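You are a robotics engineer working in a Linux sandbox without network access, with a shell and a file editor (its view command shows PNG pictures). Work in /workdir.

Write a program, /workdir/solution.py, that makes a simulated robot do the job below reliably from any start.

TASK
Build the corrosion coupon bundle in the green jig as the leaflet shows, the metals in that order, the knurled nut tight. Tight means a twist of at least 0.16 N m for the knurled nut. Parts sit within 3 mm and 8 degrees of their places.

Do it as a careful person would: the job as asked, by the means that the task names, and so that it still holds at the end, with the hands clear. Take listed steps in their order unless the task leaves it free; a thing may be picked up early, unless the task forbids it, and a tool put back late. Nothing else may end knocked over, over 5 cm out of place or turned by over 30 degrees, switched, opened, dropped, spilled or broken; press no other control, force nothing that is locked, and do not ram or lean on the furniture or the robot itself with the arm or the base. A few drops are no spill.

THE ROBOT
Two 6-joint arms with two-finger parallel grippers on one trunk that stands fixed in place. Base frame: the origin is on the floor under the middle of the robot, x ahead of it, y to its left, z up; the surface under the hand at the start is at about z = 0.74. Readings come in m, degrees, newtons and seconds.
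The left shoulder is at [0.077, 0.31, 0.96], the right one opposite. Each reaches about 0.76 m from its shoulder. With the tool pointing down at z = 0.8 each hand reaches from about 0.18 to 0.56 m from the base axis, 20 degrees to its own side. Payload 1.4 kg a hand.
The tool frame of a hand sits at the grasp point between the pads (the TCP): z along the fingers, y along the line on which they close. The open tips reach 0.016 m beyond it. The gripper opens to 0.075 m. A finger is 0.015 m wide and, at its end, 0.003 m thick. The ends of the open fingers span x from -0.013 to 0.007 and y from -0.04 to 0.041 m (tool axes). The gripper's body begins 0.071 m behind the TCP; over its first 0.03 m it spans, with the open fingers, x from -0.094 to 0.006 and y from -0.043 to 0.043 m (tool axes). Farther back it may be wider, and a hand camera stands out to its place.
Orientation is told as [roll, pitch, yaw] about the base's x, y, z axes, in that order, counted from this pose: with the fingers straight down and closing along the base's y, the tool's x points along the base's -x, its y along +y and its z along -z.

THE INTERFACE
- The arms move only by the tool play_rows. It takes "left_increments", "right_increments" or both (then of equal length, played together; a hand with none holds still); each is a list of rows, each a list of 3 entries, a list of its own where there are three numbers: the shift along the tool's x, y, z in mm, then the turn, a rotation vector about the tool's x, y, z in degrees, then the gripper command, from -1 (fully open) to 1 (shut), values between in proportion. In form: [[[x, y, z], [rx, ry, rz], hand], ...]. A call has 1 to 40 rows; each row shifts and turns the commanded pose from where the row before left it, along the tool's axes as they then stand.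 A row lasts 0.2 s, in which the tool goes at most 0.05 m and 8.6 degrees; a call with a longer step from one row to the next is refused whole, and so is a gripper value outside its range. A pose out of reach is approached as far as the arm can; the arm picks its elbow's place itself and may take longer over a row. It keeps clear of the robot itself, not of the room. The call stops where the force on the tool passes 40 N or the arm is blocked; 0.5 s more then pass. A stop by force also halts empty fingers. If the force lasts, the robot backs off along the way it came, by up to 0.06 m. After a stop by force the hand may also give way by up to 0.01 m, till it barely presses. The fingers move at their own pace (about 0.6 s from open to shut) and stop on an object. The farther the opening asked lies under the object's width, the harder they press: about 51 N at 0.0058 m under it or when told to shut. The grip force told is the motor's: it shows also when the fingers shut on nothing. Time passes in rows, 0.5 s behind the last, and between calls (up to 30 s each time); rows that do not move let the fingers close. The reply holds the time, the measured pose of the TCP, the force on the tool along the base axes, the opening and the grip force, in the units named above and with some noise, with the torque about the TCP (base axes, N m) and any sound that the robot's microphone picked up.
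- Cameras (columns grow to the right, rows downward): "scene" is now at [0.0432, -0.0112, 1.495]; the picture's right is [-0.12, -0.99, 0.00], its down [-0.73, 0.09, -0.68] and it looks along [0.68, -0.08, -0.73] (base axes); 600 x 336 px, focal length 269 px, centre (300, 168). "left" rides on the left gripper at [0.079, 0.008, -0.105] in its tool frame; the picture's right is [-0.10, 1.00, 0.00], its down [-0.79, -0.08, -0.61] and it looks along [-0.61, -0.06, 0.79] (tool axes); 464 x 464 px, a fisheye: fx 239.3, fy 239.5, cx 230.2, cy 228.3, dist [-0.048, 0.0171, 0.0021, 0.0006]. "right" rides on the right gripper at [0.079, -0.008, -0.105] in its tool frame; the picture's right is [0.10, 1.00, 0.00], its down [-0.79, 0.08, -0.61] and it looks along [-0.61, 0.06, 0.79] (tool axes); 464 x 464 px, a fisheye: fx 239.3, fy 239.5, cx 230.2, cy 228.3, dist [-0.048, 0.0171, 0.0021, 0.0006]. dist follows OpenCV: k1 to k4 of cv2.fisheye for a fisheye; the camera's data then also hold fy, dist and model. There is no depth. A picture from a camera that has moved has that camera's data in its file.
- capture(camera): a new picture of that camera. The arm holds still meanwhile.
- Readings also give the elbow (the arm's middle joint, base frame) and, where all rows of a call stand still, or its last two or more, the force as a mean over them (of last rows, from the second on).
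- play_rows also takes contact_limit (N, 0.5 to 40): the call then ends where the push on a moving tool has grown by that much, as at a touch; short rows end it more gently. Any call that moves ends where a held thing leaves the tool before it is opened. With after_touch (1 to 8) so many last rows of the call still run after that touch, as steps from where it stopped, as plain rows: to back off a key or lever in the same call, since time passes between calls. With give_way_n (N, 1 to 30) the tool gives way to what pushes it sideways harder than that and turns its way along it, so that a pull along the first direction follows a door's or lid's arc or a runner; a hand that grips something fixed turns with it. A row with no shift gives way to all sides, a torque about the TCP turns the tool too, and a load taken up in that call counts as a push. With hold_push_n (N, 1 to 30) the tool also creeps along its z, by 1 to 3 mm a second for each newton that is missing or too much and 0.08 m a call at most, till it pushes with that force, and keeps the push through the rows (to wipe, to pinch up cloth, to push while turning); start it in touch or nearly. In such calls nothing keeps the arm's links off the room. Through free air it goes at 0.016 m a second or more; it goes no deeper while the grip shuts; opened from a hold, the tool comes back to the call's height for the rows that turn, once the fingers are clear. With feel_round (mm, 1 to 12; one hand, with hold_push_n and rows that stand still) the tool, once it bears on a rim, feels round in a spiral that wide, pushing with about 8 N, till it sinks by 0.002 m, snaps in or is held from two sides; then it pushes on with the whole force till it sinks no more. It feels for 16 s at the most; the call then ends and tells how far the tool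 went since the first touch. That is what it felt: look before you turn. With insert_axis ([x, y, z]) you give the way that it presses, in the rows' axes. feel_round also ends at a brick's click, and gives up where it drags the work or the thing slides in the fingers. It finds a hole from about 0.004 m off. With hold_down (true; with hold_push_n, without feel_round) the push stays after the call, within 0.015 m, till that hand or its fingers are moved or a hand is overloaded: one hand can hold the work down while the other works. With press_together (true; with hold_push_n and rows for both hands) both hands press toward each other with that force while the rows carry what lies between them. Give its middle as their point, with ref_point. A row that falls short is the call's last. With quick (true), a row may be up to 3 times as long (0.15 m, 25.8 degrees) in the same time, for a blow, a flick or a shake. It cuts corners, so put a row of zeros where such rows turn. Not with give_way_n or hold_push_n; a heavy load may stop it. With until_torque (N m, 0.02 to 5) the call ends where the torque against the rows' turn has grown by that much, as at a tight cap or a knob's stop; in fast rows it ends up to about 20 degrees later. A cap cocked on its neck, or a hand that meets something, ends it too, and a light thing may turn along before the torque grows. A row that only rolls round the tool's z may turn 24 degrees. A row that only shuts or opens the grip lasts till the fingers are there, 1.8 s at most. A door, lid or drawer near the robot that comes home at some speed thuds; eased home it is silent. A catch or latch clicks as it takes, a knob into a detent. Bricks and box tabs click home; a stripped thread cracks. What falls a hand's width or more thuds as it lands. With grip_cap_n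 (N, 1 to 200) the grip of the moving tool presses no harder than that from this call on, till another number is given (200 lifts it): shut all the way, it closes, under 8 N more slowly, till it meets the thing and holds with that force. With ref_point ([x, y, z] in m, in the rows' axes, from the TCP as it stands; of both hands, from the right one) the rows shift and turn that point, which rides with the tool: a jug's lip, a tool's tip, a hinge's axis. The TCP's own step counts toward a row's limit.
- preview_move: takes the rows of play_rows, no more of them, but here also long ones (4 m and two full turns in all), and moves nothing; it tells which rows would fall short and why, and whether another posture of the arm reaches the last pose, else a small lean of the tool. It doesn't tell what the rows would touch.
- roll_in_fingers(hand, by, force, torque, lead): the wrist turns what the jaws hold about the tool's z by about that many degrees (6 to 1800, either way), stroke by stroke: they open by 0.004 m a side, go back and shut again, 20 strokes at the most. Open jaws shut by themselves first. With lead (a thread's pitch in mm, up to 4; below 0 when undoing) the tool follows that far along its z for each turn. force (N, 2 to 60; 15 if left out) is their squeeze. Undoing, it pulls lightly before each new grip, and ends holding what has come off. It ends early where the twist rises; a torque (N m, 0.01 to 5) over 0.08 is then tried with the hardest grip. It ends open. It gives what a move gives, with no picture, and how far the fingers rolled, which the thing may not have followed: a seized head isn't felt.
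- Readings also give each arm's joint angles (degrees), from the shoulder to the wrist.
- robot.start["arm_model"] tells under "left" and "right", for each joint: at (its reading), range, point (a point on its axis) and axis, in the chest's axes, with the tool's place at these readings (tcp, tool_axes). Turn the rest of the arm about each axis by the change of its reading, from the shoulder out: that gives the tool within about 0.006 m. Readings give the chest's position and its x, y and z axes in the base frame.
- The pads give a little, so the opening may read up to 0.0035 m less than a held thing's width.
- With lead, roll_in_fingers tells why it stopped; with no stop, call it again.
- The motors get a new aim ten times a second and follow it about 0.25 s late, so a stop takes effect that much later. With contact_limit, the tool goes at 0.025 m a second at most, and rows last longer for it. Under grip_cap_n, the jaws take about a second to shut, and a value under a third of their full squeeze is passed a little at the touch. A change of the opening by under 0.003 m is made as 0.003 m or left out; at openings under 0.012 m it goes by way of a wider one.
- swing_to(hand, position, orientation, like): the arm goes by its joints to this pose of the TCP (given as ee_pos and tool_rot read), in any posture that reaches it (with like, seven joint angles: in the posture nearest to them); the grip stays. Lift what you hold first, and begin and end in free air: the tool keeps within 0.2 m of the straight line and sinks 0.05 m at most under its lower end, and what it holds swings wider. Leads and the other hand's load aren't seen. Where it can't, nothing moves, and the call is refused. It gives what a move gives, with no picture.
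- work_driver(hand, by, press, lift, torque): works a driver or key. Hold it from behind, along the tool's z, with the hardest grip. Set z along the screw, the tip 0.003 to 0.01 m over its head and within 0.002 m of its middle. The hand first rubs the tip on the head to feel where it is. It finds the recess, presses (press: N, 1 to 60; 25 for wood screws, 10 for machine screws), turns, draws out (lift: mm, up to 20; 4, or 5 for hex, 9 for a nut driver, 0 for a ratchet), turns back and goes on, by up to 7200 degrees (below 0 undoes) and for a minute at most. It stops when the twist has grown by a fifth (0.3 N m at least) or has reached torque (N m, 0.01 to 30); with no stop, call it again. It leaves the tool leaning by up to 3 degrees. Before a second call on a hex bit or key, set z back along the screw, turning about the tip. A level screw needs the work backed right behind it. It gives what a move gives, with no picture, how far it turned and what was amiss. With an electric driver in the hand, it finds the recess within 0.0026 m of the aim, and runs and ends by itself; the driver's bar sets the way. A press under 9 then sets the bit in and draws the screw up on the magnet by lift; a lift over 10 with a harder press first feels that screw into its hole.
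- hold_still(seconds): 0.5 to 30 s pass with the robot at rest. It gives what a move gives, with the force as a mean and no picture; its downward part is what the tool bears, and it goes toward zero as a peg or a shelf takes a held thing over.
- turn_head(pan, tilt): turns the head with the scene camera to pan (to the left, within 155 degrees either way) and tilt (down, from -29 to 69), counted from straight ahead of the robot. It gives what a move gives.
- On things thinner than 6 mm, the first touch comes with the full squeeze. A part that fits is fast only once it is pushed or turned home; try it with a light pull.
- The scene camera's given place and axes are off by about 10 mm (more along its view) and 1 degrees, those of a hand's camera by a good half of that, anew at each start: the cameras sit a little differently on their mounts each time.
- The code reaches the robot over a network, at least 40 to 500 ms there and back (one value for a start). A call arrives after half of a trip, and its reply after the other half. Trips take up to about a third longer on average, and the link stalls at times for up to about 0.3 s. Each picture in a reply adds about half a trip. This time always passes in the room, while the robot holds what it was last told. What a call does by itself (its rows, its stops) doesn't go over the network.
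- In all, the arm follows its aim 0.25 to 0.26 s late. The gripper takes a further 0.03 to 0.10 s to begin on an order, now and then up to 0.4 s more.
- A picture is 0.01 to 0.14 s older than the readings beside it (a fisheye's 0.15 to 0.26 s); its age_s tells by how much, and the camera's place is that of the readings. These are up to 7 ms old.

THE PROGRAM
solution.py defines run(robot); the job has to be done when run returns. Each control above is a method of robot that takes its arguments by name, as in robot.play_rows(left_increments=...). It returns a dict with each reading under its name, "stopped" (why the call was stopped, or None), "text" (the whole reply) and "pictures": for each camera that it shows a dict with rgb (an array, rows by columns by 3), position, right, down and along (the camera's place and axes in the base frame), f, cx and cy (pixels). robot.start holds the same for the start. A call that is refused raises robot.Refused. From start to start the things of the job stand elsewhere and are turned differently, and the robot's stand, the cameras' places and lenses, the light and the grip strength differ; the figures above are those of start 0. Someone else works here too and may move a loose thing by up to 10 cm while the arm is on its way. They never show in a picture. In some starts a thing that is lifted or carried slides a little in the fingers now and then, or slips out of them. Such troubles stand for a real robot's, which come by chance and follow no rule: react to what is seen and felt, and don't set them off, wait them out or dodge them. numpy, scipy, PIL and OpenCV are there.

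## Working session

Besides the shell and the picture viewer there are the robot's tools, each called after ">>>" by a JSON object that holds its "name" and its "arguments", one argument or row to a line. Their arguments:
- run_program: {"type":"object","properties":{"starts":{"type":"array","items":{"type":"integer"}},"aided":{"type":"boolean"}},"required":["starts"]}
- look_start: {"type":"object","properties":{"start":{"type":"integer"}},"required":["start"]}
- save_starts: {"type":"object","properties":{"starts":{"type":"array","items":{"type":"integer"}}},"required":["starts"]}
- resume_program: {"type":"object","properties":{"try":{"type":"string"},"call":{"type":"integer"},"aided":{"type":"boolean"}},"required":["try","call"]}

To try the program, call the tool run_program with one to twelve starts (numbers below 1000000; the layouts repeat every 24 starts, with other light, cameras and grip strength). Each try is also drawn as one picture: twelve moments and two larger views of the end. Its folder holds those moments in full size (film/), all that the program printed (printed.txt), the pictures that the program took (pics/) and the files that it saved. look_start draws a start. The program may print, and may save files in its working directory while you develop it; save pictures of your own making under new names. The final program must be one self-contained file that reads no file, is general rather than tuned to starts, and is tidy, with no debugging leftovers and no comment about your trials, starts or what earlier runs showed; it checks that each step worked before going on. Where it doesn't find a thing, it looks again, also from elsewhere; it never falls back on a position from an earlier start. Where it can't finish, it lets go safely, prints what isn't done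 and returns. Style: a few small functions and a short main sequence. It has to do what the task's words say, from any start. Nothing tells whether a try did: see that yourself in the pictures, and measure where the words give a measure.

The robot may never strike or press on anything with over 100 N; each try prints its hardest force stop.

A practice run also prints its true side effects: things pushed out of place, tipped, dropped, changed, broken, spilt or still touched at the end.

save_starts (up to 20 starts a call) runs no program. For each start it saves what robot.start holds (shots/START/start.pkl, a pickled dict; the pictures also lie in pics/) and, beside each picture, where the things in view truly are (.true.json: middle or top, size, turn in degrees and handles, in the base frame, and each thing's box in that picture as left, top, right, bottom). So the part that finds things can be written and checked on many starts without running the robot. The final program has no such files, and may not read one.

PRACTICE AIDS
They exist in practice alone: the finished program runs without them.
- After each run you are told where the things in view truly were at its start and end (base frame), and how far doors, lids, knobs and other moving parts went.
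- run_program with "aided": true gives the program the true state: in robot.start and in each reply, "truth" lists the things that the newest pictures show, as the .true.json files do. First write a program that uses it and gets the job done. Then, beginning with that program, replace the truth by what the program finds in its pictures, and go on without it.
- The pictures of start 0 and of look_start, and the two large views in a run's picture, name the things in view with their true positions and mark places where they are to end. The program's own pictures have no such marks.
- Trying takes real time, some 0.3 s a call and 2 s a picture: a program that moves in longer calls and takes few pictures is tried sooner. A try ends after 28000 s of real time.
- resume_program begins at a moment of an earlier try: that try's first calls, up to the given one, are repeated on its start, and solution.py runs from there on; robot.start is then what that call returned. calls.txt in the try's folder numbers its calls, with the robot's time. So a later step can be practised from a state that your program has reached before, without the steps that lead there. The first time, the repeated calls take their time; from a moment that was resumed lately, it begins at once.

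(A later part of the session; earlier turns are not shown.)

```bash
cd /workdir && cat src/p4b_search.py src/p5_task.py
```

```text
# ---------------------------------------------------------------- a part that has gone astray

RANDOM = np.random.default_rng(0)


def changes(view, old):
    """From 0 to 1, how much each pixel differs from an earlier view from about the same place."""
    uv = old.pixels(view.on_level(np.indices(view.free.shape)[::-1].transpose(1, 2, 0), 0.01))
    now, then = (cv2.GaussianBlur(np.log(rgb + 20), (0, 0), 0.8) for rgb in (view.rgb, old.sample(uv)))
    known = cv2.erode(view.free * old.shows(uv), np.ones((5, 5))) > 0
    then += np.median((now - then)[known], 0)
    excess = np.maximum(now - cv2.dilate(then, None), cv2.erode(then, None) - now).max(2)
    return cv2.dilate(cv2.erode(np.clip(excess / 0.06 - 0.5, 0, 1) * known, None), np.ones((7, 7)))


def changed_places(views, changed, near):
    """Clusters of points over the table that look changed in most of the views; those by near come first."""
    steps = np.arange(-0.4, 0.4, 0.005)
    points = np.stack(np.meshgrid(near[0] + steps, near[1] + steps, np.r_[0.002:0.04:0.006, 0.05:0.1:0.012]), -1).reshape(-1, 3)
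    points = points[np.abs(points[:, 0]) < TABLE_DEPTH / 2]
    votes, voters = np.zeros((2, len(points)))
    for view, change in zip(views, changed):
        uv = view.pixels(points)
        weight = view.shows(uv) / np.maximum(np.linalg.norm(points - view.T[:3, 3], axis=1) / 0.3, 1) ** 3
        votes, voters = votes + weight * view.sample(uv, change), voters + weight
    score = votes / (voters + 0.4)
    points, score = points[score > 0.45], score[score > 0.45]
    score -= np.linalg.norm(points - near * [1, 1, 0], axis=1) + 2 * points[:, 2]
    while len(points):
        close = np.linalg.norm((points - points[score.argmax()])[:, :2], axis=1) < 0.025
        yield points[close][np.argsort(-score[close])[:150]]
        points, score = points[~close], score[~close]


def best_near(views, maps, part, P, spread, shifts=((0, 0, 0),), tries=400):
    """Of random poses round P (spread as in Part.fit) the one that suits the edge maps best, and its score."""
    nudges = RANDOM.normal(size=(tries, 2, 3)) * np.reshape(spread, (2, 3)) * MM * RANDOM.random((tries, 1, 1)) * 1.6
    nudges = (nudges @ P[:3, :3].T).reshape(tries, 6)
    nudges[:, :3] += RANDOM.choice(shifts, tries)
    middle = part.middle(P)
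    scores = sum(on_edges(view, edges, placed(P, part.seen_from(view, P)[::2]), middle, nudges) for view, edges in zip(views, maps))
    x = nudges[scores.argmax()]
    return scores.max() / (len(views) + 0.3), pose(turn(x[3:]), middle + x[:3]) @ shifted(P, -middle)


def likely_poses(views, coarse, fine, kit, part, cluster):
    """The few poses of a part, about a cluster of points, that suit the edge maps best."""
    poses = []
    for R in part.rests():
        P = pose(R, -part.middle(pose(R)))
        shifts = np.maximum(cluster, [-np.inf, -np.inf, -apply(P, part.hull())[:, 2].min()])
        poses.append(best_near(views, coarse, part, shifted(P, shifts.mean(0)), part.leeway * 0.8, shifts - shifts.mean(0)))
    for maps, width, kept in ((coarse, 1, 20), (fine, 0.8, 16), (fine, 0.6, 12), (fine, 0.5, 8), (fine, 0.3, 5), (fine, 0.15, 3)):
        poses = sorted((scored for scored in poses if not kit.explains(part, scored[1])), key=lambda scored: -scored[0])[:kept]
        poses = [best_near(views, maps, part, P, part.leeway * width) for _, P in poses]
    return poses


def nearest(views, place):
    """The numbers of the four nearest views that show a place."""
    showing = [k for k, view in enumerate(views) if view.shows(view.pixels(place))]
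    return sorted(showing, key=lambda k: np.linalg.norm(views[k].T[:3, 3] - place))[:4]


def stray_pose(views, kit, part, near, least=0.11):
    """Where a part, lost near a place, has come to lie since the kit's first views; None if that isn't seen."""
    changed = [changes(*pair) for pair in zip(views, kit.first_views)]
    coarse, fine = ([edge_maps(view, blur, change) + 0.2 * cv2.GaussianBlur(change, (0, 0), blur)
                     for view, change in zip(views, changed)] for blur in (2.5, 1.0))
    best = (least, None)
    found = []  #DEV
    for cluster in islice(changed_places(views, changed, near), 60):
        chosen = nearest(views, cluster.mean(0))
        showing, *maps = ([column[k] for k in chosen] for column in (views, coarse, fine))
        for score, P in likely_poses(showing, *maps, kit, part, cluster):
            P, share = part.fit(showing, P, (2, 2, 2, 80, 80, 80), (3, 2, 2))
            afloat = kit.afloat(part, P)
            score *= part.likeness(showing, P) / min(1 + (afloat / (6 * MM)) ** 4, 2.5)
            score *= 0.75 ** part.misses(P)
            if share > 0.4 and afloat > -3.5 * MM and not kit.explains(part, P):
                found.append((score, share, len(chosen), P, afloat / MM))  #DEV
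                best = max(best, (score * share, P), key=lambda scored: scored[0])
        if best[0] > 0.42:
            break
    FOUND[:] = found  #DEV
    return best[1]


def lay_down(kit, part, P):
    """Take a found pose as the part's, raised where it would else be sunk in what bears it."""
    part.rest_at(P)
    if not part.stands:
        part.P = shifted(part.P, UP * np.clip(-kit.afloat(part, part.P), 0, 2.5 * MM))


# ---------------------------------------------------------------- finding things

ORDER = ["copper", "lead", "brass", "iron", "aluminium"]
LOOKOUTS = [(0.33, 0.22, 0.16, -10, 0), (0.43, 0.11, 0.17, -15, 0), (0.53, 0.02, 0.17, -45, 33), (0.55, 0.10, 0.17, -15, 27),
            (0.50, 0.26, 0.16, -30, 15), (0.57, 0.36, 0.17, 5, 25), (0.43, 0.42, 0.17, 10, 0)]
FAR_LOOKOUTS = [(0.63, 0.22, 0.16, 0, 42), (0.60, 0.48, 0.16, 25, 40), (0.36, 0.56, 0.16, 45, 10)]


def find_kit(robot, arms, kit):
    """Find the jig and racks with the head camera and make theirs the frame of both arms."""
    picture = robot.start["pictures"]["scene"]
    for pan in (0, -25, 25, None):
        view = View(picture)
        view.T[2, 3] -= TABLE_Z
        found = kit_in_scene(view, kit)
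        if found is not None:
            for arm in arms:
                arm.chain.frame = inv(found) @ arm.chain.frame
            return
        if pan is not None:
            robot.turn_head(pan=pan, tilt=55)
            picture = robot.capture(camera="scene")["pictures"]["scene"]
    raise Trouble("the jig was not found")


def use(arm, arms):
    """Send the other arm home, out of this one's way."""
    for other in arms:
        if other is not arm:
            other.go_home()
    return arm


def enlist(kit, part, views):
    part.colour = part.shade([views[k] for k in nearest(views, part.middle())], part.P)
    kit.loose.append(part)


def take_stock(views, kit):
    """Add the spacers and the nut to the known loose parts: what one view shows and the others bear out."""
    for view, ring in product(views, (Spacer, Nut)):
        for part in rings_in(view, ring, kit):
            if all(np.linalg.norm((part.P - known.P)[:2, 3]) > 12 * MM for known in kit.loose):
                others = [other for other in views if other is not view and kit.in_sight(part, other.T[:3, 3])]
                others = [others[k] for k in nearest(others, part.middle())[:2]]
                P, share = part.fit(others + [view], part.P, (1.5, 1.5, 0.3, 1, 1, 1), (2, 2))
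                note("stock", part.name, part.P[:3, 3] / MM, len(others), round(share, 2))  #DEV
                if share > 0.6:
                    part.P = P
                    enlist(kit, part, views)


def survey(arms, lookouts):
    """Look the table over from these places with either hand."""
    views = []
    for arm, lookout in product(arms, lookouts):
        arm.opening = WIDE
        use(arm, arms).move(arm.over_table(*lookout))
        views.append(arm.look())
    return views


def name_coupons(views):
    """Tell the metals on the pegs apart by their colours against the white rack."""
    colours = []
    for peg in COUPON_PEGS:
        metal = peg + np.array([(x, y, 3) for x in (-18, -10, 10, 18) for y in (-7, 0, 7)]) * MM
        rack = peg + np.array([(x, y, -10) for x in (-15, 0, 15) for y in (-29, 29)]) * MM
        colours.append(np.median([np.subtract(*(np.median(np.log(view.sample(view.pixels(spots)) + 10), 0) for spots in (metal, rack)))
                                  for view in views if view.shows(view.pixels(metal)).all()], 0))
    red, green, blue = np.transpose(colours)
    note("colours", (red - green) * 100, (green - blue) * 100, green * 100)  #DEV
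    left, coupons = list(range(5)), {}
    for name, mark in (("copper", red - green), ("brass", green - blue), ("iron", -green), ("lead", -green), ("aluminium", green)):
        best = max(left, key=lambda k: mark[k])
        left.remove(best)
        coupons[name] = Plate(COUPON_PEGS[best], np.pi / 2, name + " coupon")
    return coupons


def find_again(arm, kit, part, wide=False):
    """Look at a part from close by and bring its pose up to date; wide looks some millimetres round it, too."""
    view, guesses = arm.look(), [part.P]
    kit.mask(view, part)
    spread = (0.7, 0.7, 0.7, 3, 3, 3) if not part.stands else (2, 2, 1.5, 1, 1, 1) if isinstance(part, Ring) else (1.5, 1.5, 0.3, 3, 3, 40)
    if wide and part.stands and not part.racked():
        around_it = (8, 8, 0, 0, 0, {Rod: 250, Plate: 80}.get(type(part), 0))
        guesses += [best_near([view], [edge_maps(view, blur)], part, part.P, around_it, tries=3000)[1] for blur in (1, 1.5, 2.5)]
    fits = [part.fit([view], guess, spread) for guess in guesses if guess is part.P or not kit.explains(part, guess)]
    P, share = max(fits, key=lambda fit: fit[1] - 15 * np.linalg.norm((fit[0] - part.P)[:3, 3]))
    if share < 0.35 and not part.misses(part.P):
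        note("GONE", part.name, part.P[:3, 3] / MM, share)  #DEV
        raise Mislaid(f"the {part.name} has gone")
    if share > 0.4 and not (isinstance(part, Rod) and part.racked()):
        part.P = P


def search(arms, kit, part, near):
    """Look for a part that was lost near a place, also where it last rested; False if it is not seen."""
    views = survey(arms, LOOKOUTS)
    part.missed_at += (part.middle(),)
    old, share = part.fit([views[k] for k in nearest(views, part.middle())], part.P, (1.5, 1.5, 1, 10, 10, 20), (3, 2, 2))
    note("STILL", round(share, 2))  #DEV
    still = share > 0.62 and not kit.explains(part, old)
    P = stray_pose(views, kit, part, near, 0.11 + 0.25 * still / part.misses(part.P))
    note("SEARCH", *["%.2f %s" % (f[0] * f[1], np.round(part.middle(f[3]) / MM)) for f in sorted(FOUND, key=lambda f: -f[0] * f[1])[:7:2]])  #DEV
    if P is None and not still:
        return False
    lay_down(kit, part, old if P is None else P)
    part.astray = True
    note("FOUND", part.name, part.middle() / MM, "axis", np.round(part.P[:3, 2] * 100), truth_of(None, part.P))  #DEV
    return True


# ---------------------------------------------------------------- planning a grasp

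TIP = np.array([6.5, 0, 14.6]) * MM
PAD = np.array([(x, 0, z) for z in np.arange(0, 14.7, 0.4) for x in np.arange(-16, 6.6, 0.5)
                if z < min(13.45 + 0.175 * x, 18 + 1.1 * x)]) * MM
FINGER_ROOM = 5 * MM
STEEPEST = 33 * DEG

# The tool takes the part at T, closing on span; lands: with its tips on what the part rests on.
# It then holds it over the jig with the heading yaw or, if that is None, lays it on the free table.
Plan = namedtuple("Plan", "cost arm part T span lands yaw", defaults=[None] * 6)


def cheapest(*plans):
    return min((Plan(np.inf), *plans), key=lambda plan: plan.cost)


def grasp(part, place, yaw, lean):
    """The tool's pose for holding a part that stands at this place."""
    R = tool_axes(yaw, lean)
    tips = max(part.tips, -place[2]) if part.tips else 0
    behind = part.behind - (0 if tips else lean / (10 * DEG) * MM)
    return pose(R, place + UP * tips - heading(yaw) * behind - R @ TIP)


def pinch(R, point, depth):
    """The pose with axes R at which the pads cover a point and reach that deep below it."""
    pad = PAD @ R.T
    return pose(R, point - pad[np.abs(pad[:, 2] - pad[:, 2].min() - depth) < 0.7 * MM].mean(0))


def mouth(part):
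    """Where a part's origin is as it begins to enter the pocket or to go over the rod."""
    return UP * (JIG_TOP if isinstance(part, Rod) else ROD_TOP)


def crowding(kit, part, T, span):
    """The cost of the opened hand at T being near to anything but this part; infinite if it touches."""
    points = apply(T, hand_points(span + 2 * FINGER_ROOM))
    behind = points[np.linalg.norm(points - T[:3, 3], axis=1) > 0.05]
    free = min(kit.clearance(points, [part]), behind[:, 2].min())
    return np.inf if free < 0 else 5 * max(0, 6 - free / MM)


def blindness(arm, kit, part, T):
    return 0 if kit.in_sight(part, apply(shifted(T, UP * 0.012), arm.mount[:3, 3])) else 100


def best_heading(arm, kit, part, place, yaws, lean, over=0.0):
    """Of these headings the one that suits the arm best, with its cost; the cost is infinite if none does."""
    best = (np.inf, None)
    for off, yaw in sorted((abs(wrap(yaw - arm.bearing(place))), wrap(yaw)) for yaw in yaws):
        cost, T = 0.08 * off / DEG, grasp(part, place, yaw, lean)
        if cost < best[0] and off < 115 * DEG and arm.reaches(shifted(T, UP * over)):
            cost += crowding(kit, part, T, part.span) + (0 if over else blindness(arm, kit, part, T))
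            best = min(best, (cost, yaw), key=lambda costed: costed[0])
    return best


def plan_to_jig(arms, kit, part):
    """The best way for one arm to take a standing part and hold it over the jig."""
    best, place = Plan(np.inf), part.P[:3, 3]
    yaws = yaw_of(part.P) + np.array([0, np.pi]) if isinstance(part, Plate) else np.arange(-180, 180, 15) * DEG
    for lean, arm in product(np.arange(6 * DEG, STEEPEST + 0.01, 3 * DEG), arms):
        if lean / DEG > best.cost or not part.stands:
            break
        cost, yaw = best_heading(arm, kit, part, place, yaws, lean)
        if cost < np.inf:
            ends = {Plate: [0], Rod: yaw - yaw_of(part.P) + np.arange(6) * np.pi / 3}.get(type(part), yaws)
            more, end = best_heading(arm, kit, part, mouth(part) + UP * 0.003, ends, lean, 0.015)
            lands = place[2] < 8 * MM and not isinstance(part, Rod)
            best = cheapest(best, Plan(lean / DEG + cost + more, arm, part, grasp(part, place, yaw, lean), part.span, lands, end))
    return best


def free_middle(arm, kit):
    """A free place of the table that both arms reach."""
    grid = [apply(arm.chain.frame, [x, y, TABLE_Z]) * [1, 1, 0] for x in (0.36, 0.33, 0.39) for y in np.arange(-0.12, 0.13, 0.03)]
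    return max(grid, key=lambda p: min(kit.clearance(p + [[0, 0, 0.005], [-0.06, 0, 0.03]]), 0.06) - 0.1 * np.linalg.norm(p - grid[4]))


def landing(arm, kit, part, grip, span, place):
    """How to set a part, held by grip, upright at a place or else on its side: a cost and the tool's pose.

    A plate's length, and the axis of a part on its side, are to lie across the robot's way.
    """
    endwise = abs(grip[1, 2]) > 0.7
    for tilt, slack in ((0, part.steady), (-np.pi / 2, 15 * DEG), (np.pi / 2, 15 * DEG))[2 * endwise:]:
        wanted = wrap(np.arctan2(-grip[0, 2], -grip[2, 2]) + tilt, np.pi if part.two_sided else 2 * np.pi) * (not endwise)
        leans = [np.clip(wanted, -most, most) for most in np.array([66, 54, 42, 30, 18]) * DEG]
        yaws = [-90, 90] if tilt and not endwise or isinstance(part, Plate) and span < part.span else [0]
        yaws += [] if tilt or isinstance(part, Plate) else [-45, 45, -90, 90, -135, 135]
        for lean, yaw in product((lean for lean in dict.fromkeys(leans) if abs(lean - wanted) < slack), yaws):
            T = pose(tool_axes(yaw * DEG, lean))
            hull = apply(T @ grip, part.hull())
            T[:3, 3] = place - [*hull[:, :2].mean(0), min(hull[:, 2].min(), apply(T, PAD)[:, 2].min())]
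            if arm.reaches(T) and arm.reaches(shifted(T, UP * 0.03)) and crowding(kit, part, T, span) < 20:
                return (0.5 * abs(lean - wanted) + 1.5 * max(0, abs(lean) - 51 * DEG)) / DEG + 120 * bool(tilt), T
    return np.inf, None


def plan_to_middle(arms, kit, part):
    """The best way to take up a part, however it lies, and to set it right where both arms reach it."""
    ways = []
    for (point, closing, span, cost), arm, lean in product(part.pinches(), arms, np.r_[-42:52:3, 53, 55] * DEG):
        point, closing = apply(part.P, point), part.P[:3, :3] @ closing
        yaw, slope = np.arctan2(-closing[0], closing[1]), np.arcsin(closing[2])
        off = abs(wrap(yaw - arm.bearing(point)))
        if abs(slope) < 27 * DEG and off < (115 if lean > 0 else 150) * DEG:
            cost += (abs(lean - 6 * DEG) + 1.5 * abs(slope) + 0.08 * off) / DEG
            ways.append((cost, arm, turn(heading(yaw) * slope) @ tool_axes(yaw, lean), point, span, lean > 54 * DEG))
    best, middle = Plan(np.inf), free_middle(arms[0], kit)
    for cost, arm, R, point, span, stretched in sorted(ways, key=lambda way: way[0]):
        T = pinch(R, point, 4 * MM)
        if cost > best.cost or not arm.reaches(T, MARGIN / (1 + stretched)):
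            continue
        below = kit.drop(apply(T, np.vstack([hand_points(span + 2 * spare) for spare in (0, FINGER_ROOM)])), [part])
        if below < -3.6 * MM:
            continue
        lands = below < 5 * MM
        T = pinch(R, point, 4 * MM + below * lands)
        cost += crowding(kit, part, shifted(T, UP * 0.004 * lands), span) + blindness(arm, kit, part, T) + 8 * max(0, -below / MM - 2.5)
        if cost < best.cost:
            cost += landing(arm, kit, part, inv(T) @ part.P, span, middle)[0]
            best = cheapest(best, Plan(cost, arm, part, T, span, lands))
    return best


def best_plan(arms, kit, wanted):
    """A part that has gone astray comes first, then one that can go straight to the jig; failing both, look further."""
    for lookouts in ([], LOOKOUTS + FAR_LOOKOUTS):
        take_stock(survey(arms, lookouts), kit)
        parts = [part for part in kit.loose if wanted in (part, type(part))]
        for group, planner in product(([part for part in parts if part.astray], parts), (plan_to_jig, plan_to_middle)):
            plan = cheapest(*(planner(arms, kit, part) for part in group))
            if plan.cost < np.inf:
                return plan
    raise Trouble(f"no {wanted.name} was found where the fingers can take it")


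# ---------------------------------------------------------------- handling

def pick_up(kit, plan):
    arm, part = plan.arm, plan.part
    hold = inv(part.P) @ plan.T
    rises = apply(part.P, part.hull())[:, 2].max() - apply(plan.T, PAD)[:, 2].min()
    over = UP * (min(rises, 0.013) + 0.003)
    wide = arm.opening = plan.span + 2 * FINGER_ROOM + 0.014 * (isinstance(part, Rod) and part.stands)
    arm.move(shifted(plan.T, UP * 0.05))
    find_again(arm, kit, part, wide=True)
    for _ in range(4):
        arm.settle(shifted(part.P @ hold, over))
        find_again(arm, kit, part)
        note("hover", gap(arm.T, shifted(part.P @ hold, over)) / MM)  #DEV
        if np.linalg.norm((arm.T - part.P @ hold)[:2, 3]) < 2 * MM:
            break
    free_push = arm.push
    arm.shift((part.P @ hold - arm.T)[:3, 3] + UP * 0.002 * plan.lands, 0.003)
    if plan.lands:
        arm.touch_down(0.014, free_push)
    arm.set_opening(0)
    note("gripped", round(arm.width / MM, 1), arm.push, apply(arm.T, TIP) / MM, part.P[:3, 3] / MM)  #DEV
    if not arm.grips(plan.span):
        arm.set_opening(wide)
        raise Mislaid(f"the fingers missed the {part.name}")
    view = arm.look()
    P = shifted(part.P, UP * ((arm.T - part.P @ hold)[2, 3] - 0.9 * MM if plan.lands else 0.4 * MM))
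    if part.stands:
        P = upright(P[:3, 3], yaw_of(arm.T @ pose(tool_axes(0, 0)) if isinstance(part, Ring) else P))
    arm.held, arm.grip, arm.span = part, inv(arm.T) @ P, plan.span
    arm.grip[1, 3] -= part.middle(arm.grip)[1]
    if plan.yaw is not None:
        check_hold(arm, view, 0.1 if isinstance(part, Rod) and part.racked() else 1)
    kit.loose.remove(part)
    kit.pegs = [peg for peg in kit.pegs if np.linalg.norm(peg - part.P[:3, 3]) > 0.01]
    arm.shift(UP * 0.025)


def check_hold(arm, view, play=1.0):
    """Measure how the held part lies in the fingers; returns its pose."""
    across = 1.5 if isinstance(arm.held, Rod) else 0.1
    P, share = arm.held.fit([view], arm.T @ arm.grip, np.array([1.5, across, 0.1, 10, 10, 20]) * play)
    arm.grip = inv(arm.T) @ P
    note("hold", round(share, 2), arm.grip[:3, 3] / MM, truth_of(arm, P))  #DEV
    return P


def put_down(arm, kit):
    """Set the held part on the free table."""
    part = arm.held
    T = landing(arm, kit, part, arm.grip, arm.span, free_middle(arm, kit))[1]
    if T is None:
        raise Trouble(f"there is no way to put the {part.name} down")
    arm.move(shifted(T, UP * 0.035), CRUISE + 0.06 * isinstance(part, Rod))
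    arm.look()
    arm.settle(shifted(T, UP * 0.012))
    arm.touch_down(0.03, arm.push)
    note("put down", gap(arm.T, T) / MM, arm.push, np.round((arm.T @ arm.grip)[:3, 2] * 100))  #DEV
    P, arm.held = arm.T @ arm.grip, None
    lay_down(kit, part, upright(part.middle(P) * [1, 1, 0], yaw_of(P)) if abs(P[2, 2]) > 0.5 else P)
    part.astray, part.missed_at = not part.stands, ()
    kit.loose.append(part)
    arm.set_opening(min(arm.span + 0.024, WIDE))
    arm.shift(UP * 0.03)


def enter(arm, yaw):
    """Bring the held part some way into the pocket or onto the rod."""
    part, aim = arm.held, mouth(arm.held)
    turned = yaw + yaw_of(arm.T @ arm.grip) - yaw_of(arm.T @ pose(tool_axes(0, 0)))
    if not isinstance(part, Ring):
        turned -= wrap(turned, np.pi / 3 if isinstance(part, Rod) else np.pi)

    def hand_for(place):
        return upright(place, turned + twist) @ inv(arm.grip)

    for attempt in range(15):
        if attempt % 3 == 0:
            twist = (0, 9, -9, 20, -20)[attempt // 3] * DEG * isinstance(part, Rod)
            arm.move(hand_for(mouth(part) + UP * 0.022), 0 if attempt else CRUISE + max(0, part.tips - 0.02))
            view = arm.look()
            check_hold(arm, view)
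            if not isinstance(part, Rod):
                P, share = RodTip(aim).fit([view], upright(mouth(part)), (1.5, 1.5, 0.1, 10, 10, 1), (4, 2, 2))
                aim = P[:3, 3] if share > 0.68 else mouth(part)
        for rise in (0.0045 if attempt % 3 else 0.007, 0.0045, 0.0055):
            arm.settle(hand_for(aim + UP * rise))
            P = check_hold(arm, arm.look())
            note("over", (P[:3, 3] - aim) / MM, turn_of(P[:3, :3] @ turn(-UP * (turned + twist))) / MM)  #DEV
            if np.linalg.norm(P[:2, 3] - aim[:2]) < 1.2 * MM and P[2, 3] < aim[2] + 6.5 * MM:
                break
        free_push = arm.push
        arm.shift(aim - UP * 0.002 - P[:3, 3], 0.002)
        for _ in range(6):
            off = (arm.T @ arm.grip)[:3, 3] - aim
            if off[2] < -5.5 * MM or np.hypot(*off[:2]) > 3.2 * MM or arm.touch_down(0.002, free_push):
                break
        P = arm.T @ arm.grip
        note("entered", attempt, (P[:3, 3] - aim) / MM, arm.push)  #DEV
        if aim[2] - P[2, 3] > 4 * MM:
            return
        view = arm.look()
        P = arm.T @ arm.grip
        arm.grip = inv(arm.T) @ shifted(P, UP * 0.6 * (aim[2] - 0.6 * MM - P[2, 3]))
        P = check_hold(arm, view)
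        note("BLOCKED", (P[:3, 3] - aim) / MM)  #DEV
    raise Trouble(f"the {part.name} would not go in")


def seat_of(part, kit):
    return {Rod: POCKET_FLOOR, Nut: THREAD_START}.get(type(part), JIG_TOP + sum(below.height for below in kit.built[1:]))


def build_in(arm, kit, yaw):
    """Put the held part in its place in the bundle and see that it is there."""
    part, seat = arm.held, seat_of(arm.held, kit)
    enter(arm, yaw)
    P, arm.held = arm.T @ arm.grip, None
    down, fingers = P[2, 3] - seat - 2 * MM, apply(arm.T, hand_points(part.span + 6 * MM))
    down = min([drop for drop in np.arange(0, down, 0.002) if kit.clearance(fingers - UP * drop, kit.built[:1]) < 2 * MM] + [down])
    if down > MM:
        arm.shift(-UP * down, 0.004, contact_limit=8)
    note("lowered", (arm.T @ arm.grip)[:3, 3] / MM, round((P[2, 3] - down - (arm.T @ arm.grip)[2, 3]) / MM, 1), round(seat / MM), arm.push)  #DEV
    arm.set_opening(part.span + 6 * MM)
    arm.shift(UP * (ROD_TOP + 0.014 - apply(arm.T, TIP)[2]), 0.012, rest=2)
    part.P, share = part.fit([arm.look()], upright(UP * seat, yaw_of(P)), (1, 1, 0.3, 5, 5, 50))
    note("SEATED", part.name, round(share, 2), truth_of(arm, part.P))  #DEV
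    if share < (0.33 if isinstance(part, Plate) else 0.5):
        raise Mislaid(f"the {part.name} is not in its seat")
    kit.built.append(part)


def recover(arms, kit, arm, part):
    """Let go, back away and find a part that was missed or lost; True if it has fallen into its seat."""
    near = part.middle(arm.T @ arm.grip if arm.held else None)
    arm.held = None
    arm.set_opening(max(arm.opening, arm.width, part.span + 2 * FINGER_ROOM))
    arm.shift(UP * max(0.01, 0.13 - arm.T[2, 3]), 0.02, rest=2)
    kit.loose = [other for other in kit.loose if other is not part]
    if not search(arms, kit, part, near):
        return False
    seated = part.P[2, 2] > 0.99 and np.linalg.norm(part.P[:3, 3] - UP * seat_of(part, kit)) < 3.5 * MM
    (kit.built if seated else kit.loose).append(part)
    return seated


def fit_part(arms, kit, wanted):
    """Build in the wanted part, or of the wanted kind the one that is easiest to bring to the jig."""
    for _ in range(14):
        plan = best_plan(arms, kit, wanted)
        note("FERRY" if plan.yaw is None else "PLAN", plan.part.name, plan.part.P[:3, 3] / MM, plan.arm.side, round(plan.cost), "lean/yaw/end", np.degrees([np.arctan2(-plan.T[2, 0], -plan.T[2, 2]), np.arctan2(-plan.T[0, 1], plan.T[1, 1]), plan.yaw or 0]), round(plan.span / MM), plan.lands)  #DEV
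        arm = use(plan.arm, arms)
        try:
            pick_up(kit, plan)
            if plan.yaw is not None:
                return build_in(arm, kit, plan.yaw)
            put_down(arm, kit)
        except Mislaid:
            if recover(arms, kit, arm, plan.part):
                return
    raise Trouble(f"the {wanted.name} could not be brought to the jig")
```

```bash
cd /workdir && cat src/p6_nut.py src/dev.py lib.py ed.py ev.py; ls runs/025_start78 runs/025_start83 | head -80
```

```text
# ---------------------------------------------------------------- the nut

TWIST = 0.26


class Stroke:
    """A clockwise turn of a hand about the rod, after a run-up. It learns how the joints lag along its way."""
    KNOTS = [2, 6, 10, 14, 18]

    def __init__(self, arms, nut):
        self.nut = nut
        for self.lean in np.arange(12, 31, 3) * DEG:
            ways = [(arm, [yaw for yaw in arm.bearing(0 * UP) + np.arange(-65, 66, 5) * DEG if arm.reaches(self.hand(yaw, 0.01))])
                    for arm in arms]
            self.arm, yaws = max(ways, key=lambda way: len(way[1]))
            if len(yaws) > 22:
                break
        if len(yaws) < 10:
            raise Trouble("no arm can turn the nut")
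        self.yaws = np.linspace(yaws[-1], yaws[0], 19)
        self.lags, self.passes, self.idle_twists, self.at = np.zeros((5, 6)), np.zeros(5), [], 2
        note("stroke", self.arm.side, np.degrees([self.lean, yaws[-1], yaws[0]]))  #DEV

    def hand(self, yaw, rise):
        return grasp(self.nut, UP * (THREAD_START - self.lean / (12 * DEG) * MM + rise), yaw, self.lean)

    def joints(self, rise):
        """The joints along the stroke, and the commands for them on the way there and on the way back."""
        joints = [self.arm.home]
        for yaw in self.yaws[::-1]:
            joints.append(self.arm.solve(self.hand(yaw, rise), joints[-1], MARGIN / 2)[0])
        joints = np.array(joints[:0:-1])
        slack = np.clip(np.gradient(joints, axis=0) / (0.3 * DEG), -1, 1) * FRICTION
        lags = np.transpose([np.interp(range(19), self.KNOTS, lag) for lag in self.lags.T])
        return joints, joints + slack - lags, joints - slack

    def go(self, knot, rise, learn=True, **options):
        """Go on to a knot, or back to the first; False if the robot broke the move off."""
        joints, forth, _ = self.joints(rise)
        aims = forth[self.at + 1:self.KNOTS[knot] + 1] if knot else [*self.joints(rise + 3 * MM)[2][self.at:0:-1], *forth[:3]]
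        done = self.arm.play(list(aims), 0.02, **options)
        self.at = np.abs(joints - self.arm.q).sum(1).argmin()
        if done and learn:
            self.passes[knot] += 1
            self.lags[knot] += (self.arm.q - joints[self.KNOTS[knot]]) / min(self.passes[knot], 3)
        self.error = (self.arm.T - self.hand(self.yaws[self.KNOTS[knot]], rise))[:3, 3]
        note("knot", knot, done, self.error / MM, "twist", self.twist(), "push", self.arm.push, "width", round(self.arm.width / MM, 1))  #DEV
        return done

    def twist(self):
        return self.arm.reply[self.arm.side + "_moment"][2]

    def rehearse(self):
        """Run through the stroke in free air, to learn its lags and the twist that the joints' friction feigns."""
        self.arm.opening = self.nut.span + 0.024
        self.arm.move(self.hand(self.yaws[2], 0.03))
        self.arm.look()
        for rise in (0.014, 0.007):
            for knot in range(5):
                self.go(knot, rise)
                self.idle_twists.append(self.twist())
                if knot % 2 == 0:
                    self.arm.look()

    def take_hold(self):
        """Go back and grip the nut; returns the rise at which the hand then bears down on it a little."""
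        for _ in range(4):
            if self.go(0, 0) and np.abs(self.error).max() < 2 * MM:
                break
        self.arm.set_opening(0)
        if not self.arm.grips(self.nut.span):
            raise Trouble("the nut is not on the rod")
        return min(self.error[2], 0) - 1.5 * MM

    def tighten(self, rise):
        """Turn on in small steps till the twist is reached; returns the highest twist."""
        forth, idle, most = self.joints(rise)[1], np.mean(self.idle_twists[:2] + self.idle_twists[5:7]), 0.0
        for k in np.arange(2.4, 7.3, 0.4):
            self.arm.play([np.array([np.interp(k, range(19), aim) for aim in forth.T])], rest=3)
            most, self.at = max(most, self.twist() - idle), int(k)
            note("tighten", round(k, 1), round(self.twist() - idle, 2), round(idle, 2), round(self.arm.width / MM, 1), self.arm.push)  #DEV
            if most > TWIST or not self.arm.grips(self.nut.span):
                break
        return most


def screw_down(arms, kit):
    """Turn the nut down stroke by stroke and tighten it."""
    nut = kit.built[-1]
    stroke = Stroke(arms, nut)
    arm = use(stroke.arm, arms)
    stroke.rehearse()
    seated, tries = False, 0
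    for _ in range(60):
        rise, twist = stroke.take_hold(), 0.0
        if seated:
            twist = stroke.tighten(rise)
            seated = twist > 0.1
            tries += seated
        else:
            seated = not stroke.go(4, rise, False, until_torque=0.1)
        arm.set_opening(nut.span + 0.018)
        if twist > TWIST - 0.02 * (tries - 1) or tries == 4:
            break
    arm.shift(UP * 0.03, 0.01, rest=2)
    view = arm.look()
    P, share = nut.fit([view], upright(UP * NUT_SEAT), (1, 1, 1, 5, 5, 1))
    note("NUT", twist, P[:3, 3] / MM, share, truth_of(arm, P))  #DEV
    top, seen = kit.built[-2].fit([view], upright(kit.built[-2].P[2, 3] * UP), (1, 1, 1, 5, 5, 50))  #DEV
    note("TOP", top[:3, 3] / MM, yaw_of(top) / DEG, seen)  #DEV
    if twist < 0.2:
        raise Trouble("the nut did not come tight")
    if share < 0.5 or P[2, 3] > NUT_SEAT + 2.5 * MM:
        raise Trouble("the nut is not seen to sit on the end plate")


# ---------------------------------------------------------------- the job

def prepare(robot, arms, kit):
    """Find the kit, calibrate the hands and take stock; returns the parts in the leaflet's order."""
    for arm in arms:
        arm.go_home()
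    find_kit(robot, arms, kit)
    for arm in arms:
        for reach in (0.26, 0.3, 0.22):
            arm.move(arm.over_table(reach, 0.32, 0.13, 20, 0), 0.13)
            if arm.calibrate():
                break
        else:
            raise Trouble(f"the {arm.side} camera does not show the fingers")
    views = kit.first_views = survey(arms, LOOKOUTS)
    coupons = name_coupons(views)
    rod, ends = Rod(ROD_STAND), [Plate(peg, np.pi / 2, "end plate") for peg in END_PLATE_PEGS]
    for part in [rod, *ends, *coupons.values()]:
        enlist(kit, part, views)
    take_stock(views, kit)
    return [rod, ends[0], Spacer, *(part for metal in ORDER for part in (coupons[metal], Spacer)), ends[1], Nut]


def clear_hands(arms, kit):
    """Put down what is still held and take both arms away."""
    for arm in arms:
        try:
            if arm.held:
                put_down(use(arm, arms), kit)
            arm.set_opening(max(arm.opening, min(arm.width + 0.012, WIDE)))
            arm.go_home()
        except (Trouble, arm.robot.Refused) as trouble:
            print("Hands not clear:", trouble)


def run(robot):
    kit = Kit()
    arms = [Arm(robot, side, kit) for side in ("left", "right")]
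    try:
        steps = prepare(robot, arms, kit)
        for wanted in steps:
            checkpoint(arms, kit, steps, wanted)  #DEV
            fit_part(arms, kit, wanted)
        checkpoint(arms, kit, steps, None)  #DEV
        if not DEV_NUT: raise Trouble("dev stop")  #DEV
        screw_down(arms, kit)
        print("The bundle is built and the nut is tight.")
    except (Trouble, robot.Refused) as trouble:
        note("TROUBLE", trouble)  #DEV
        print(f"Not done: {trouble}. Built in so far: {', '.join(part.name for part in kit.built) or 'nothing'}.")
    clear_hands(arms, kit)


import pickle, os, sys, time, traceback
np.set_printoptions(precision=1, suppress=True, linewidth=200)
LOG, KEPT, NOTES = [], [], []
DEV_NUT = True
FOUND = []


def truth_of(arm, P):
    things = LOG[-1][2].get("truth") or []
    if not things: return ""
    jig = JIG_TRUE
    for t in things:
        if t["name"] == "tie rod" and not JIG_TRUE and t["centre"][2] < 0.792: JIG_TRUE.extend([0.505, round((t["centre"][1] + 0.125) / 0.05) * 0.05, 0.74])
    if not JIG_TRUE: return ""
    t = min(things, key=lambda t: np.linalg.norm(np.array(t["centre"]) - jig - apply(P, UP * t["size"][2] / 2)))
    return "true-est %s %s tilt %s" % (t["name"][:5], (np.array(t["centre"]) - jig - apply(P, UP * t["size"][2] / 2)) / MM, t.get("tilt"))
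JIG_TRUE = []


def note(*a):
    NOTES.append(f"[{len(LOG) - 1}] " + " ".join(str(x) for x in a))
    if os.environ.get("ECHO"):
        print(NOTES[-1])


def keep(arm, view, outline=None):
    n = len(LOG) - 1
    if arm is None:
        if KEPT: KEPT[-1]["outlines"].append(view.pixels(outline[:, 0]))
        return
    if not KEPT or KEPT[-1]["n"] != n:
        KEPT.append(dict(n=n, side=arm.side, q=arm.q.copy(), width=arm.width, mount=arm.mount.copy(), outlines=[], frame=arm.chain.frame))
    KEPT[-1].update(T=view.T.copy(), free=np.packbits(view.free))
    if outline is not None:
        KEPT[-1]["outlines"].append(view.pixels(outline[:, 0]))


class Recorder:
    def __init__(s, robot):
        s.robot, s.start, s.Refused = robot, robot.start, robot.Refused
        LOG.append(("start", {}, robot.start))

    def __getattr__(s, name):
        def call(**k):
            r = getattr(s.robot, name)(**k)
            LOG.append((name, k, r))
            return r
        return call


def dump():
    pickle.dump((LOG, KEPT), open("log.pkl", "wb"))
    open("notes.txt", "w").write("\n".join(NOTES) + "\n")


def recorded(f):
    def run(robot):
        t = time.time()
        try:
            f(Recorder(robot))
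        except Exception:
            note(traceback.format_exc())
            print(traceback.format_exc()[-900:])
        finally:
            dump()
            print("calls", len(LOG), "real s", round(time.time() - t), "cpu", round(time.process_time()))
    return run


def freeze(o, seen):
    if isinstance(o, (Arm, Chain, Errors, Kit, Part)):
        if id(o) not in seen:
            seen[id(o)] = None
            seen[id(o)] = (type(o).__name__, {k: freeze(v, seen) for k, v in o.__dict__.items() if k not in ("robot", "reply", "first_views")})
        return {"__ref": id(o)}
    if isinstance(o, type): return {"__type": o.__name__}
    if isinstance(o, list): return [freeze(x, seen) for x in o]
    return o


def checkpoint(*state):
    seen = {}
    root = freeze(list(state), seen)
    pickle.dump((root, seen), open(f"cp_{len(LOG) - 1}.pkl", "wb"))
    if not os.path.exists("first_views.pkl"):
        pickle.dump([dict(v.__dict__, rgb=v.rgb.astype(np.uint8)) for v in state[1].first_views], open("first_views.pkl", "wb"))
    note("CHECKPOINT", round([l for l in LOG if "t" in l[2]][-1][2]["t"]))
    open("notes.txt", "w").write("\n".join(NOTES) + "\n")


def restore(path, robot):
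    root, seen = pickle.load(open(path, "rb"))
    objs = {k: object.__new__(globals()[v[0]]) for k, v in seen.items()}
    def thaw(o):
        if isinstance(o, dict) and "__ref" in o: return objs[o["__ref"]]
        if isinstance(o, dict) and "__type" in o: return globals()[o["__type"]]
        if isinstance(o, list): return [thaw(x) for x in o]
        return o
    for k, v in seen.items():
        objs[k].__dict__.update({n: thaw(x) for n, x in v[1].items()})
        if isinstance(objs[k], Arm): objs[k].robot = robot
        if isinstance(objs[k], Kit):
            objs[k].first_views = []
            for d in pickle.load(open("first_views.pkl", "rb")) if os.path.exists("first_views.pkl") else []:
                view = object.__new__(View)
                view.__dict__.update(d, rgb=d["rgb"].astype(np.float32))
                objs[k].first_views.append(view)
    return thaw(root)
import glob,pickle
exec(compile(''.join(open(f).read() for f in sorted(glob.glob('/workdir/src/p*.py')))+open('/workdir/src/dev.py').read(),'solution.py','exec'))
def load(run,start="*"):
    return pickle.load(open(glob.glob(f'/workdir/runs/{run:03d}_start{start}/log.pkl')[0],'rb'))
def kept_view(log,k):
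    v=View(log[k['n']][2]['pictures'][k['side']]); v.bare=v.free.copy(); v.T=k['T']; v.free=np.unpackbits(k['free']).reshape(v.free.shape); return v
def render(v,outlines=(),box=(0,0,464,464),sc=1,text='',mask=False,gamma=1):
    im=(255*(v.rgb[...,::-1]/255)**gamma).astype(np.uint8).copy()
    if mask: im[v.free==0]=im[v.free==0]//2+np.array([60,0,0],np.uint8)
    M=np.array([[sc,0,-box[0]*sc],[0,sc,-box[1]*sc]],float)
    im=cv2.warpAffine(im,M,(int((box[2]-box[0])*sc),int((box[3]-box[1])*sc)),flags=cv2.INTER_CUBIC)
    for i,o in enumerate(outlines):
        for p in o:
            if np.abs(p).max()<3000: cv2.circle(im,tuple(int(x) for x in (p-box[:2])*sc*16),int(10+2*sc),[(0,0,255),(0,255,255),(255,0,255),(255,255,0)][i%4],-1,cv2.LINE_AA,4)
    cv2.putText(im,text,(4,14),0,0.5,(0,255,255),1)
    return im
def sheet(ims,cols,out='/workdir/v/a.png'):
    ims=list(ims)
    while len(ims)%cols: ims.append(ims[0]*0)
    cv2.imwrite(out,np.vstack([np.hstack(ims[i:i+cols]) for i in range(0,len(ims),cols)]))
def sub(f,a,b,n=1):
    f='/workdir/src/'+[x for x in __import__('os').listdir('/workdir/src') if x.startswith(f)][0]
    s=open(f).read(); assert s.count(a)>=1,(f,a)
    assert n==0 or s.count(a)==1,('many',f,a)
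    open(f,'w').write(s.replace(a,b))
def between(f,a,b,new):
    f='/workdir/src/'+[x for x in __import__('os').listdir('/workdir/src') if x.startswith(f)][0]
    s=open(f).read(); i=s.index(a); j=len(s) if b is None else s.index(b,i+1)
    open(f,'w').write(s[:i]+new+s[j:])
# replays the searches of a run offline:  ev.py run [start...]
from q1 import *
import re,sys,time
def events(run,s):
    d=f'runs/{run:03d}_start{s}'; out=[]; cp=None; plan=None; near=None
    for l in open(d+'/notes.txt'):
        m=re.match(r'\[(\d+)\] (\w+)',l)
        if not m: continue
        n,k=int(m[1]),m[2]
        vec=lambda: np.array([float(x) for x in re.findall(r'\[([-\d. e]+)\]',l[m.end():])[0].split()])*MM
        if k=='CHECKPOINT': cp,plan=n,None
        if k in('PLAN','FERRY'):
            if plan is None: plan=vec()
            near=vec()
        if k in('INJECT','LOST'): near=vec()
        if k=='STILL': out.append((run,s,n,cp,plan,near))
    return out
_L={}
def setup(e):
    run,s,n,cp,plan,near=e; d=f'runs/{run:03d}_start{s}'
    if (run,s) not in _L: _L.clear(); _L[run,s]=load(run,s)
    log,kept=_L[run,s]
    arms,kit,steps,w=restore(f'{d}/cp_{cp}.pkl',None); kit.first_views=first_views(d)
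    part=min(kit.loose,key=lambda p:np.linalg.norm(p.P[:3,3]-plan)); kit.loose.remove(part)
    fv=kit.first_views; P0=Rod(ROD_STAND).P if isinstance(part,Rod) else part.P
    if not hasattr(part,'colour'): part.colour=part.shade([fv[k] for k in nearest(fv,part.middle())],part.P)
    ks=[k for k in kept if k['n']<=n][-14:]
    views=[kept_view(log,k) for k in ks]
    rod=[t for l in log for t in l[2].get('truth') or [] if t['name']=='tie rod'][0]
    jig=np.array([0.505,round((rod['centre'][1]+0.125)/0.05)*0.05,0.74])
    truth={tuple(t['centre']):t for k in ks for t in log[k['n']][2].get('truth') or [] if t['name']==part.name}
    truth=[(np.array(c)-jig,t.get('tilt')) for c,t in truth.items()]
    known=[p.middle() for p in kit.loose+kit.built]
    truth=[t for t in truth if all(np.linalg.norm(t[0]-k)>0.005 for k in known)]
    return arms,kit,part,views,near,truth
def one(e):
    arms,kit,part,views,near,truth=setup(e); t=time.time()
    P=stray_pose(views,kit,part,near); t=time.time()-t
    f=sorted(FOUND,key=lambda f:-f[0]*f[1]); s='%d/%d %s'%(e[1],e[2],part.name[:6])
    if P is None: return s+' NONE true '+str([(np.round(a/MM),b) for a,b in truth])
    lay_down(kit,part,P); mid=part.middle()
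    other=[g for g in f if np.linalg.norm(part.middle(g[3])-mid)>0.012][:1]
    s+=' %.2f next %s at %s t%.0f'%(f[0][0]*f[0][1],['%.2f %s'%(g[0]*g[1],np.round(part.middle(g[3])/MM)) for g in other],np.round(mid/MM),np.degrees(np.arccos(part.P[2,2])))
    if truth: tr=min(truth,key=lambda t:np.linalg.norm(t[0]-mid)); s+=' err %s t%s'%(np.round((mid-tr[0])/MM,1),tr[1])
    s+=' %.0fs | '%t
    kit.loose.append(part); t=time.time()
    plan=plan_to_jig(arms,kit,part)
    if plan.cost==np.inf: plan=plan_to_middle(arms,kit,part)
    if plan.cost==np.inf: return s+'NO PLAN'
    T=plan.T
    return s+'%s %s c%.0f lean %.0f yaw %.0f span %.0f %.0fs'%('ferry' if plan.yaw is None else 'direct',plan.arm.side[0],plan.cost,np.degrees(np.arctan2(-T[2,0],-T[2,2])),np.degrees(np.arctan2(-T[0,1],T[1,1])),plan.span/MM,time.time()-t)
if __name__=='__main__':
    from multiprocessing import Pool
    cv2.setNumThreads(1)
    run=int(sys.argv[1]); E=[]
    for a in sys.argv[2:]:
        s,*ns=a.split(':'); E+=[e for e in events(run,int(s)) if not ns or str(e[2]) in ns[0].split(',')]
    with Pool(2) as p:
        for r in p.imap(one,E): print(r,flush=True)
runs/025_start78:
calls.txt
cp_127.pkl
cp_164.pkl
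cp_211.pkl
cp_237.pkl
cp_285.pkl
cp_310.pkl
cp_349.pkl
cp_374.pkl
cp_42.pkl
cp_422.pkl
cp_449.pkl
cp_490.pkl
cp_71.pkl
film
film.png
first_views.pkl
log.pkl
notes.txt
pics
printed.txt
solution.py

runs/025_start83:
calls.txt
cp_110.pkl
cp_133.pkl
cp_160.pkl
cp_190.pkl
cp_215.pkl
cp_238.pkl
cp_263.pkl
cp_289.pkl
cp_315.pkl
cp_340.pkl
cp_42.pkl
cp_66.pkl
cp_87.pkl
film
film.png
first_views.pkl
log.pkl
notes.txt
pics
printed.txt
solution.py
```

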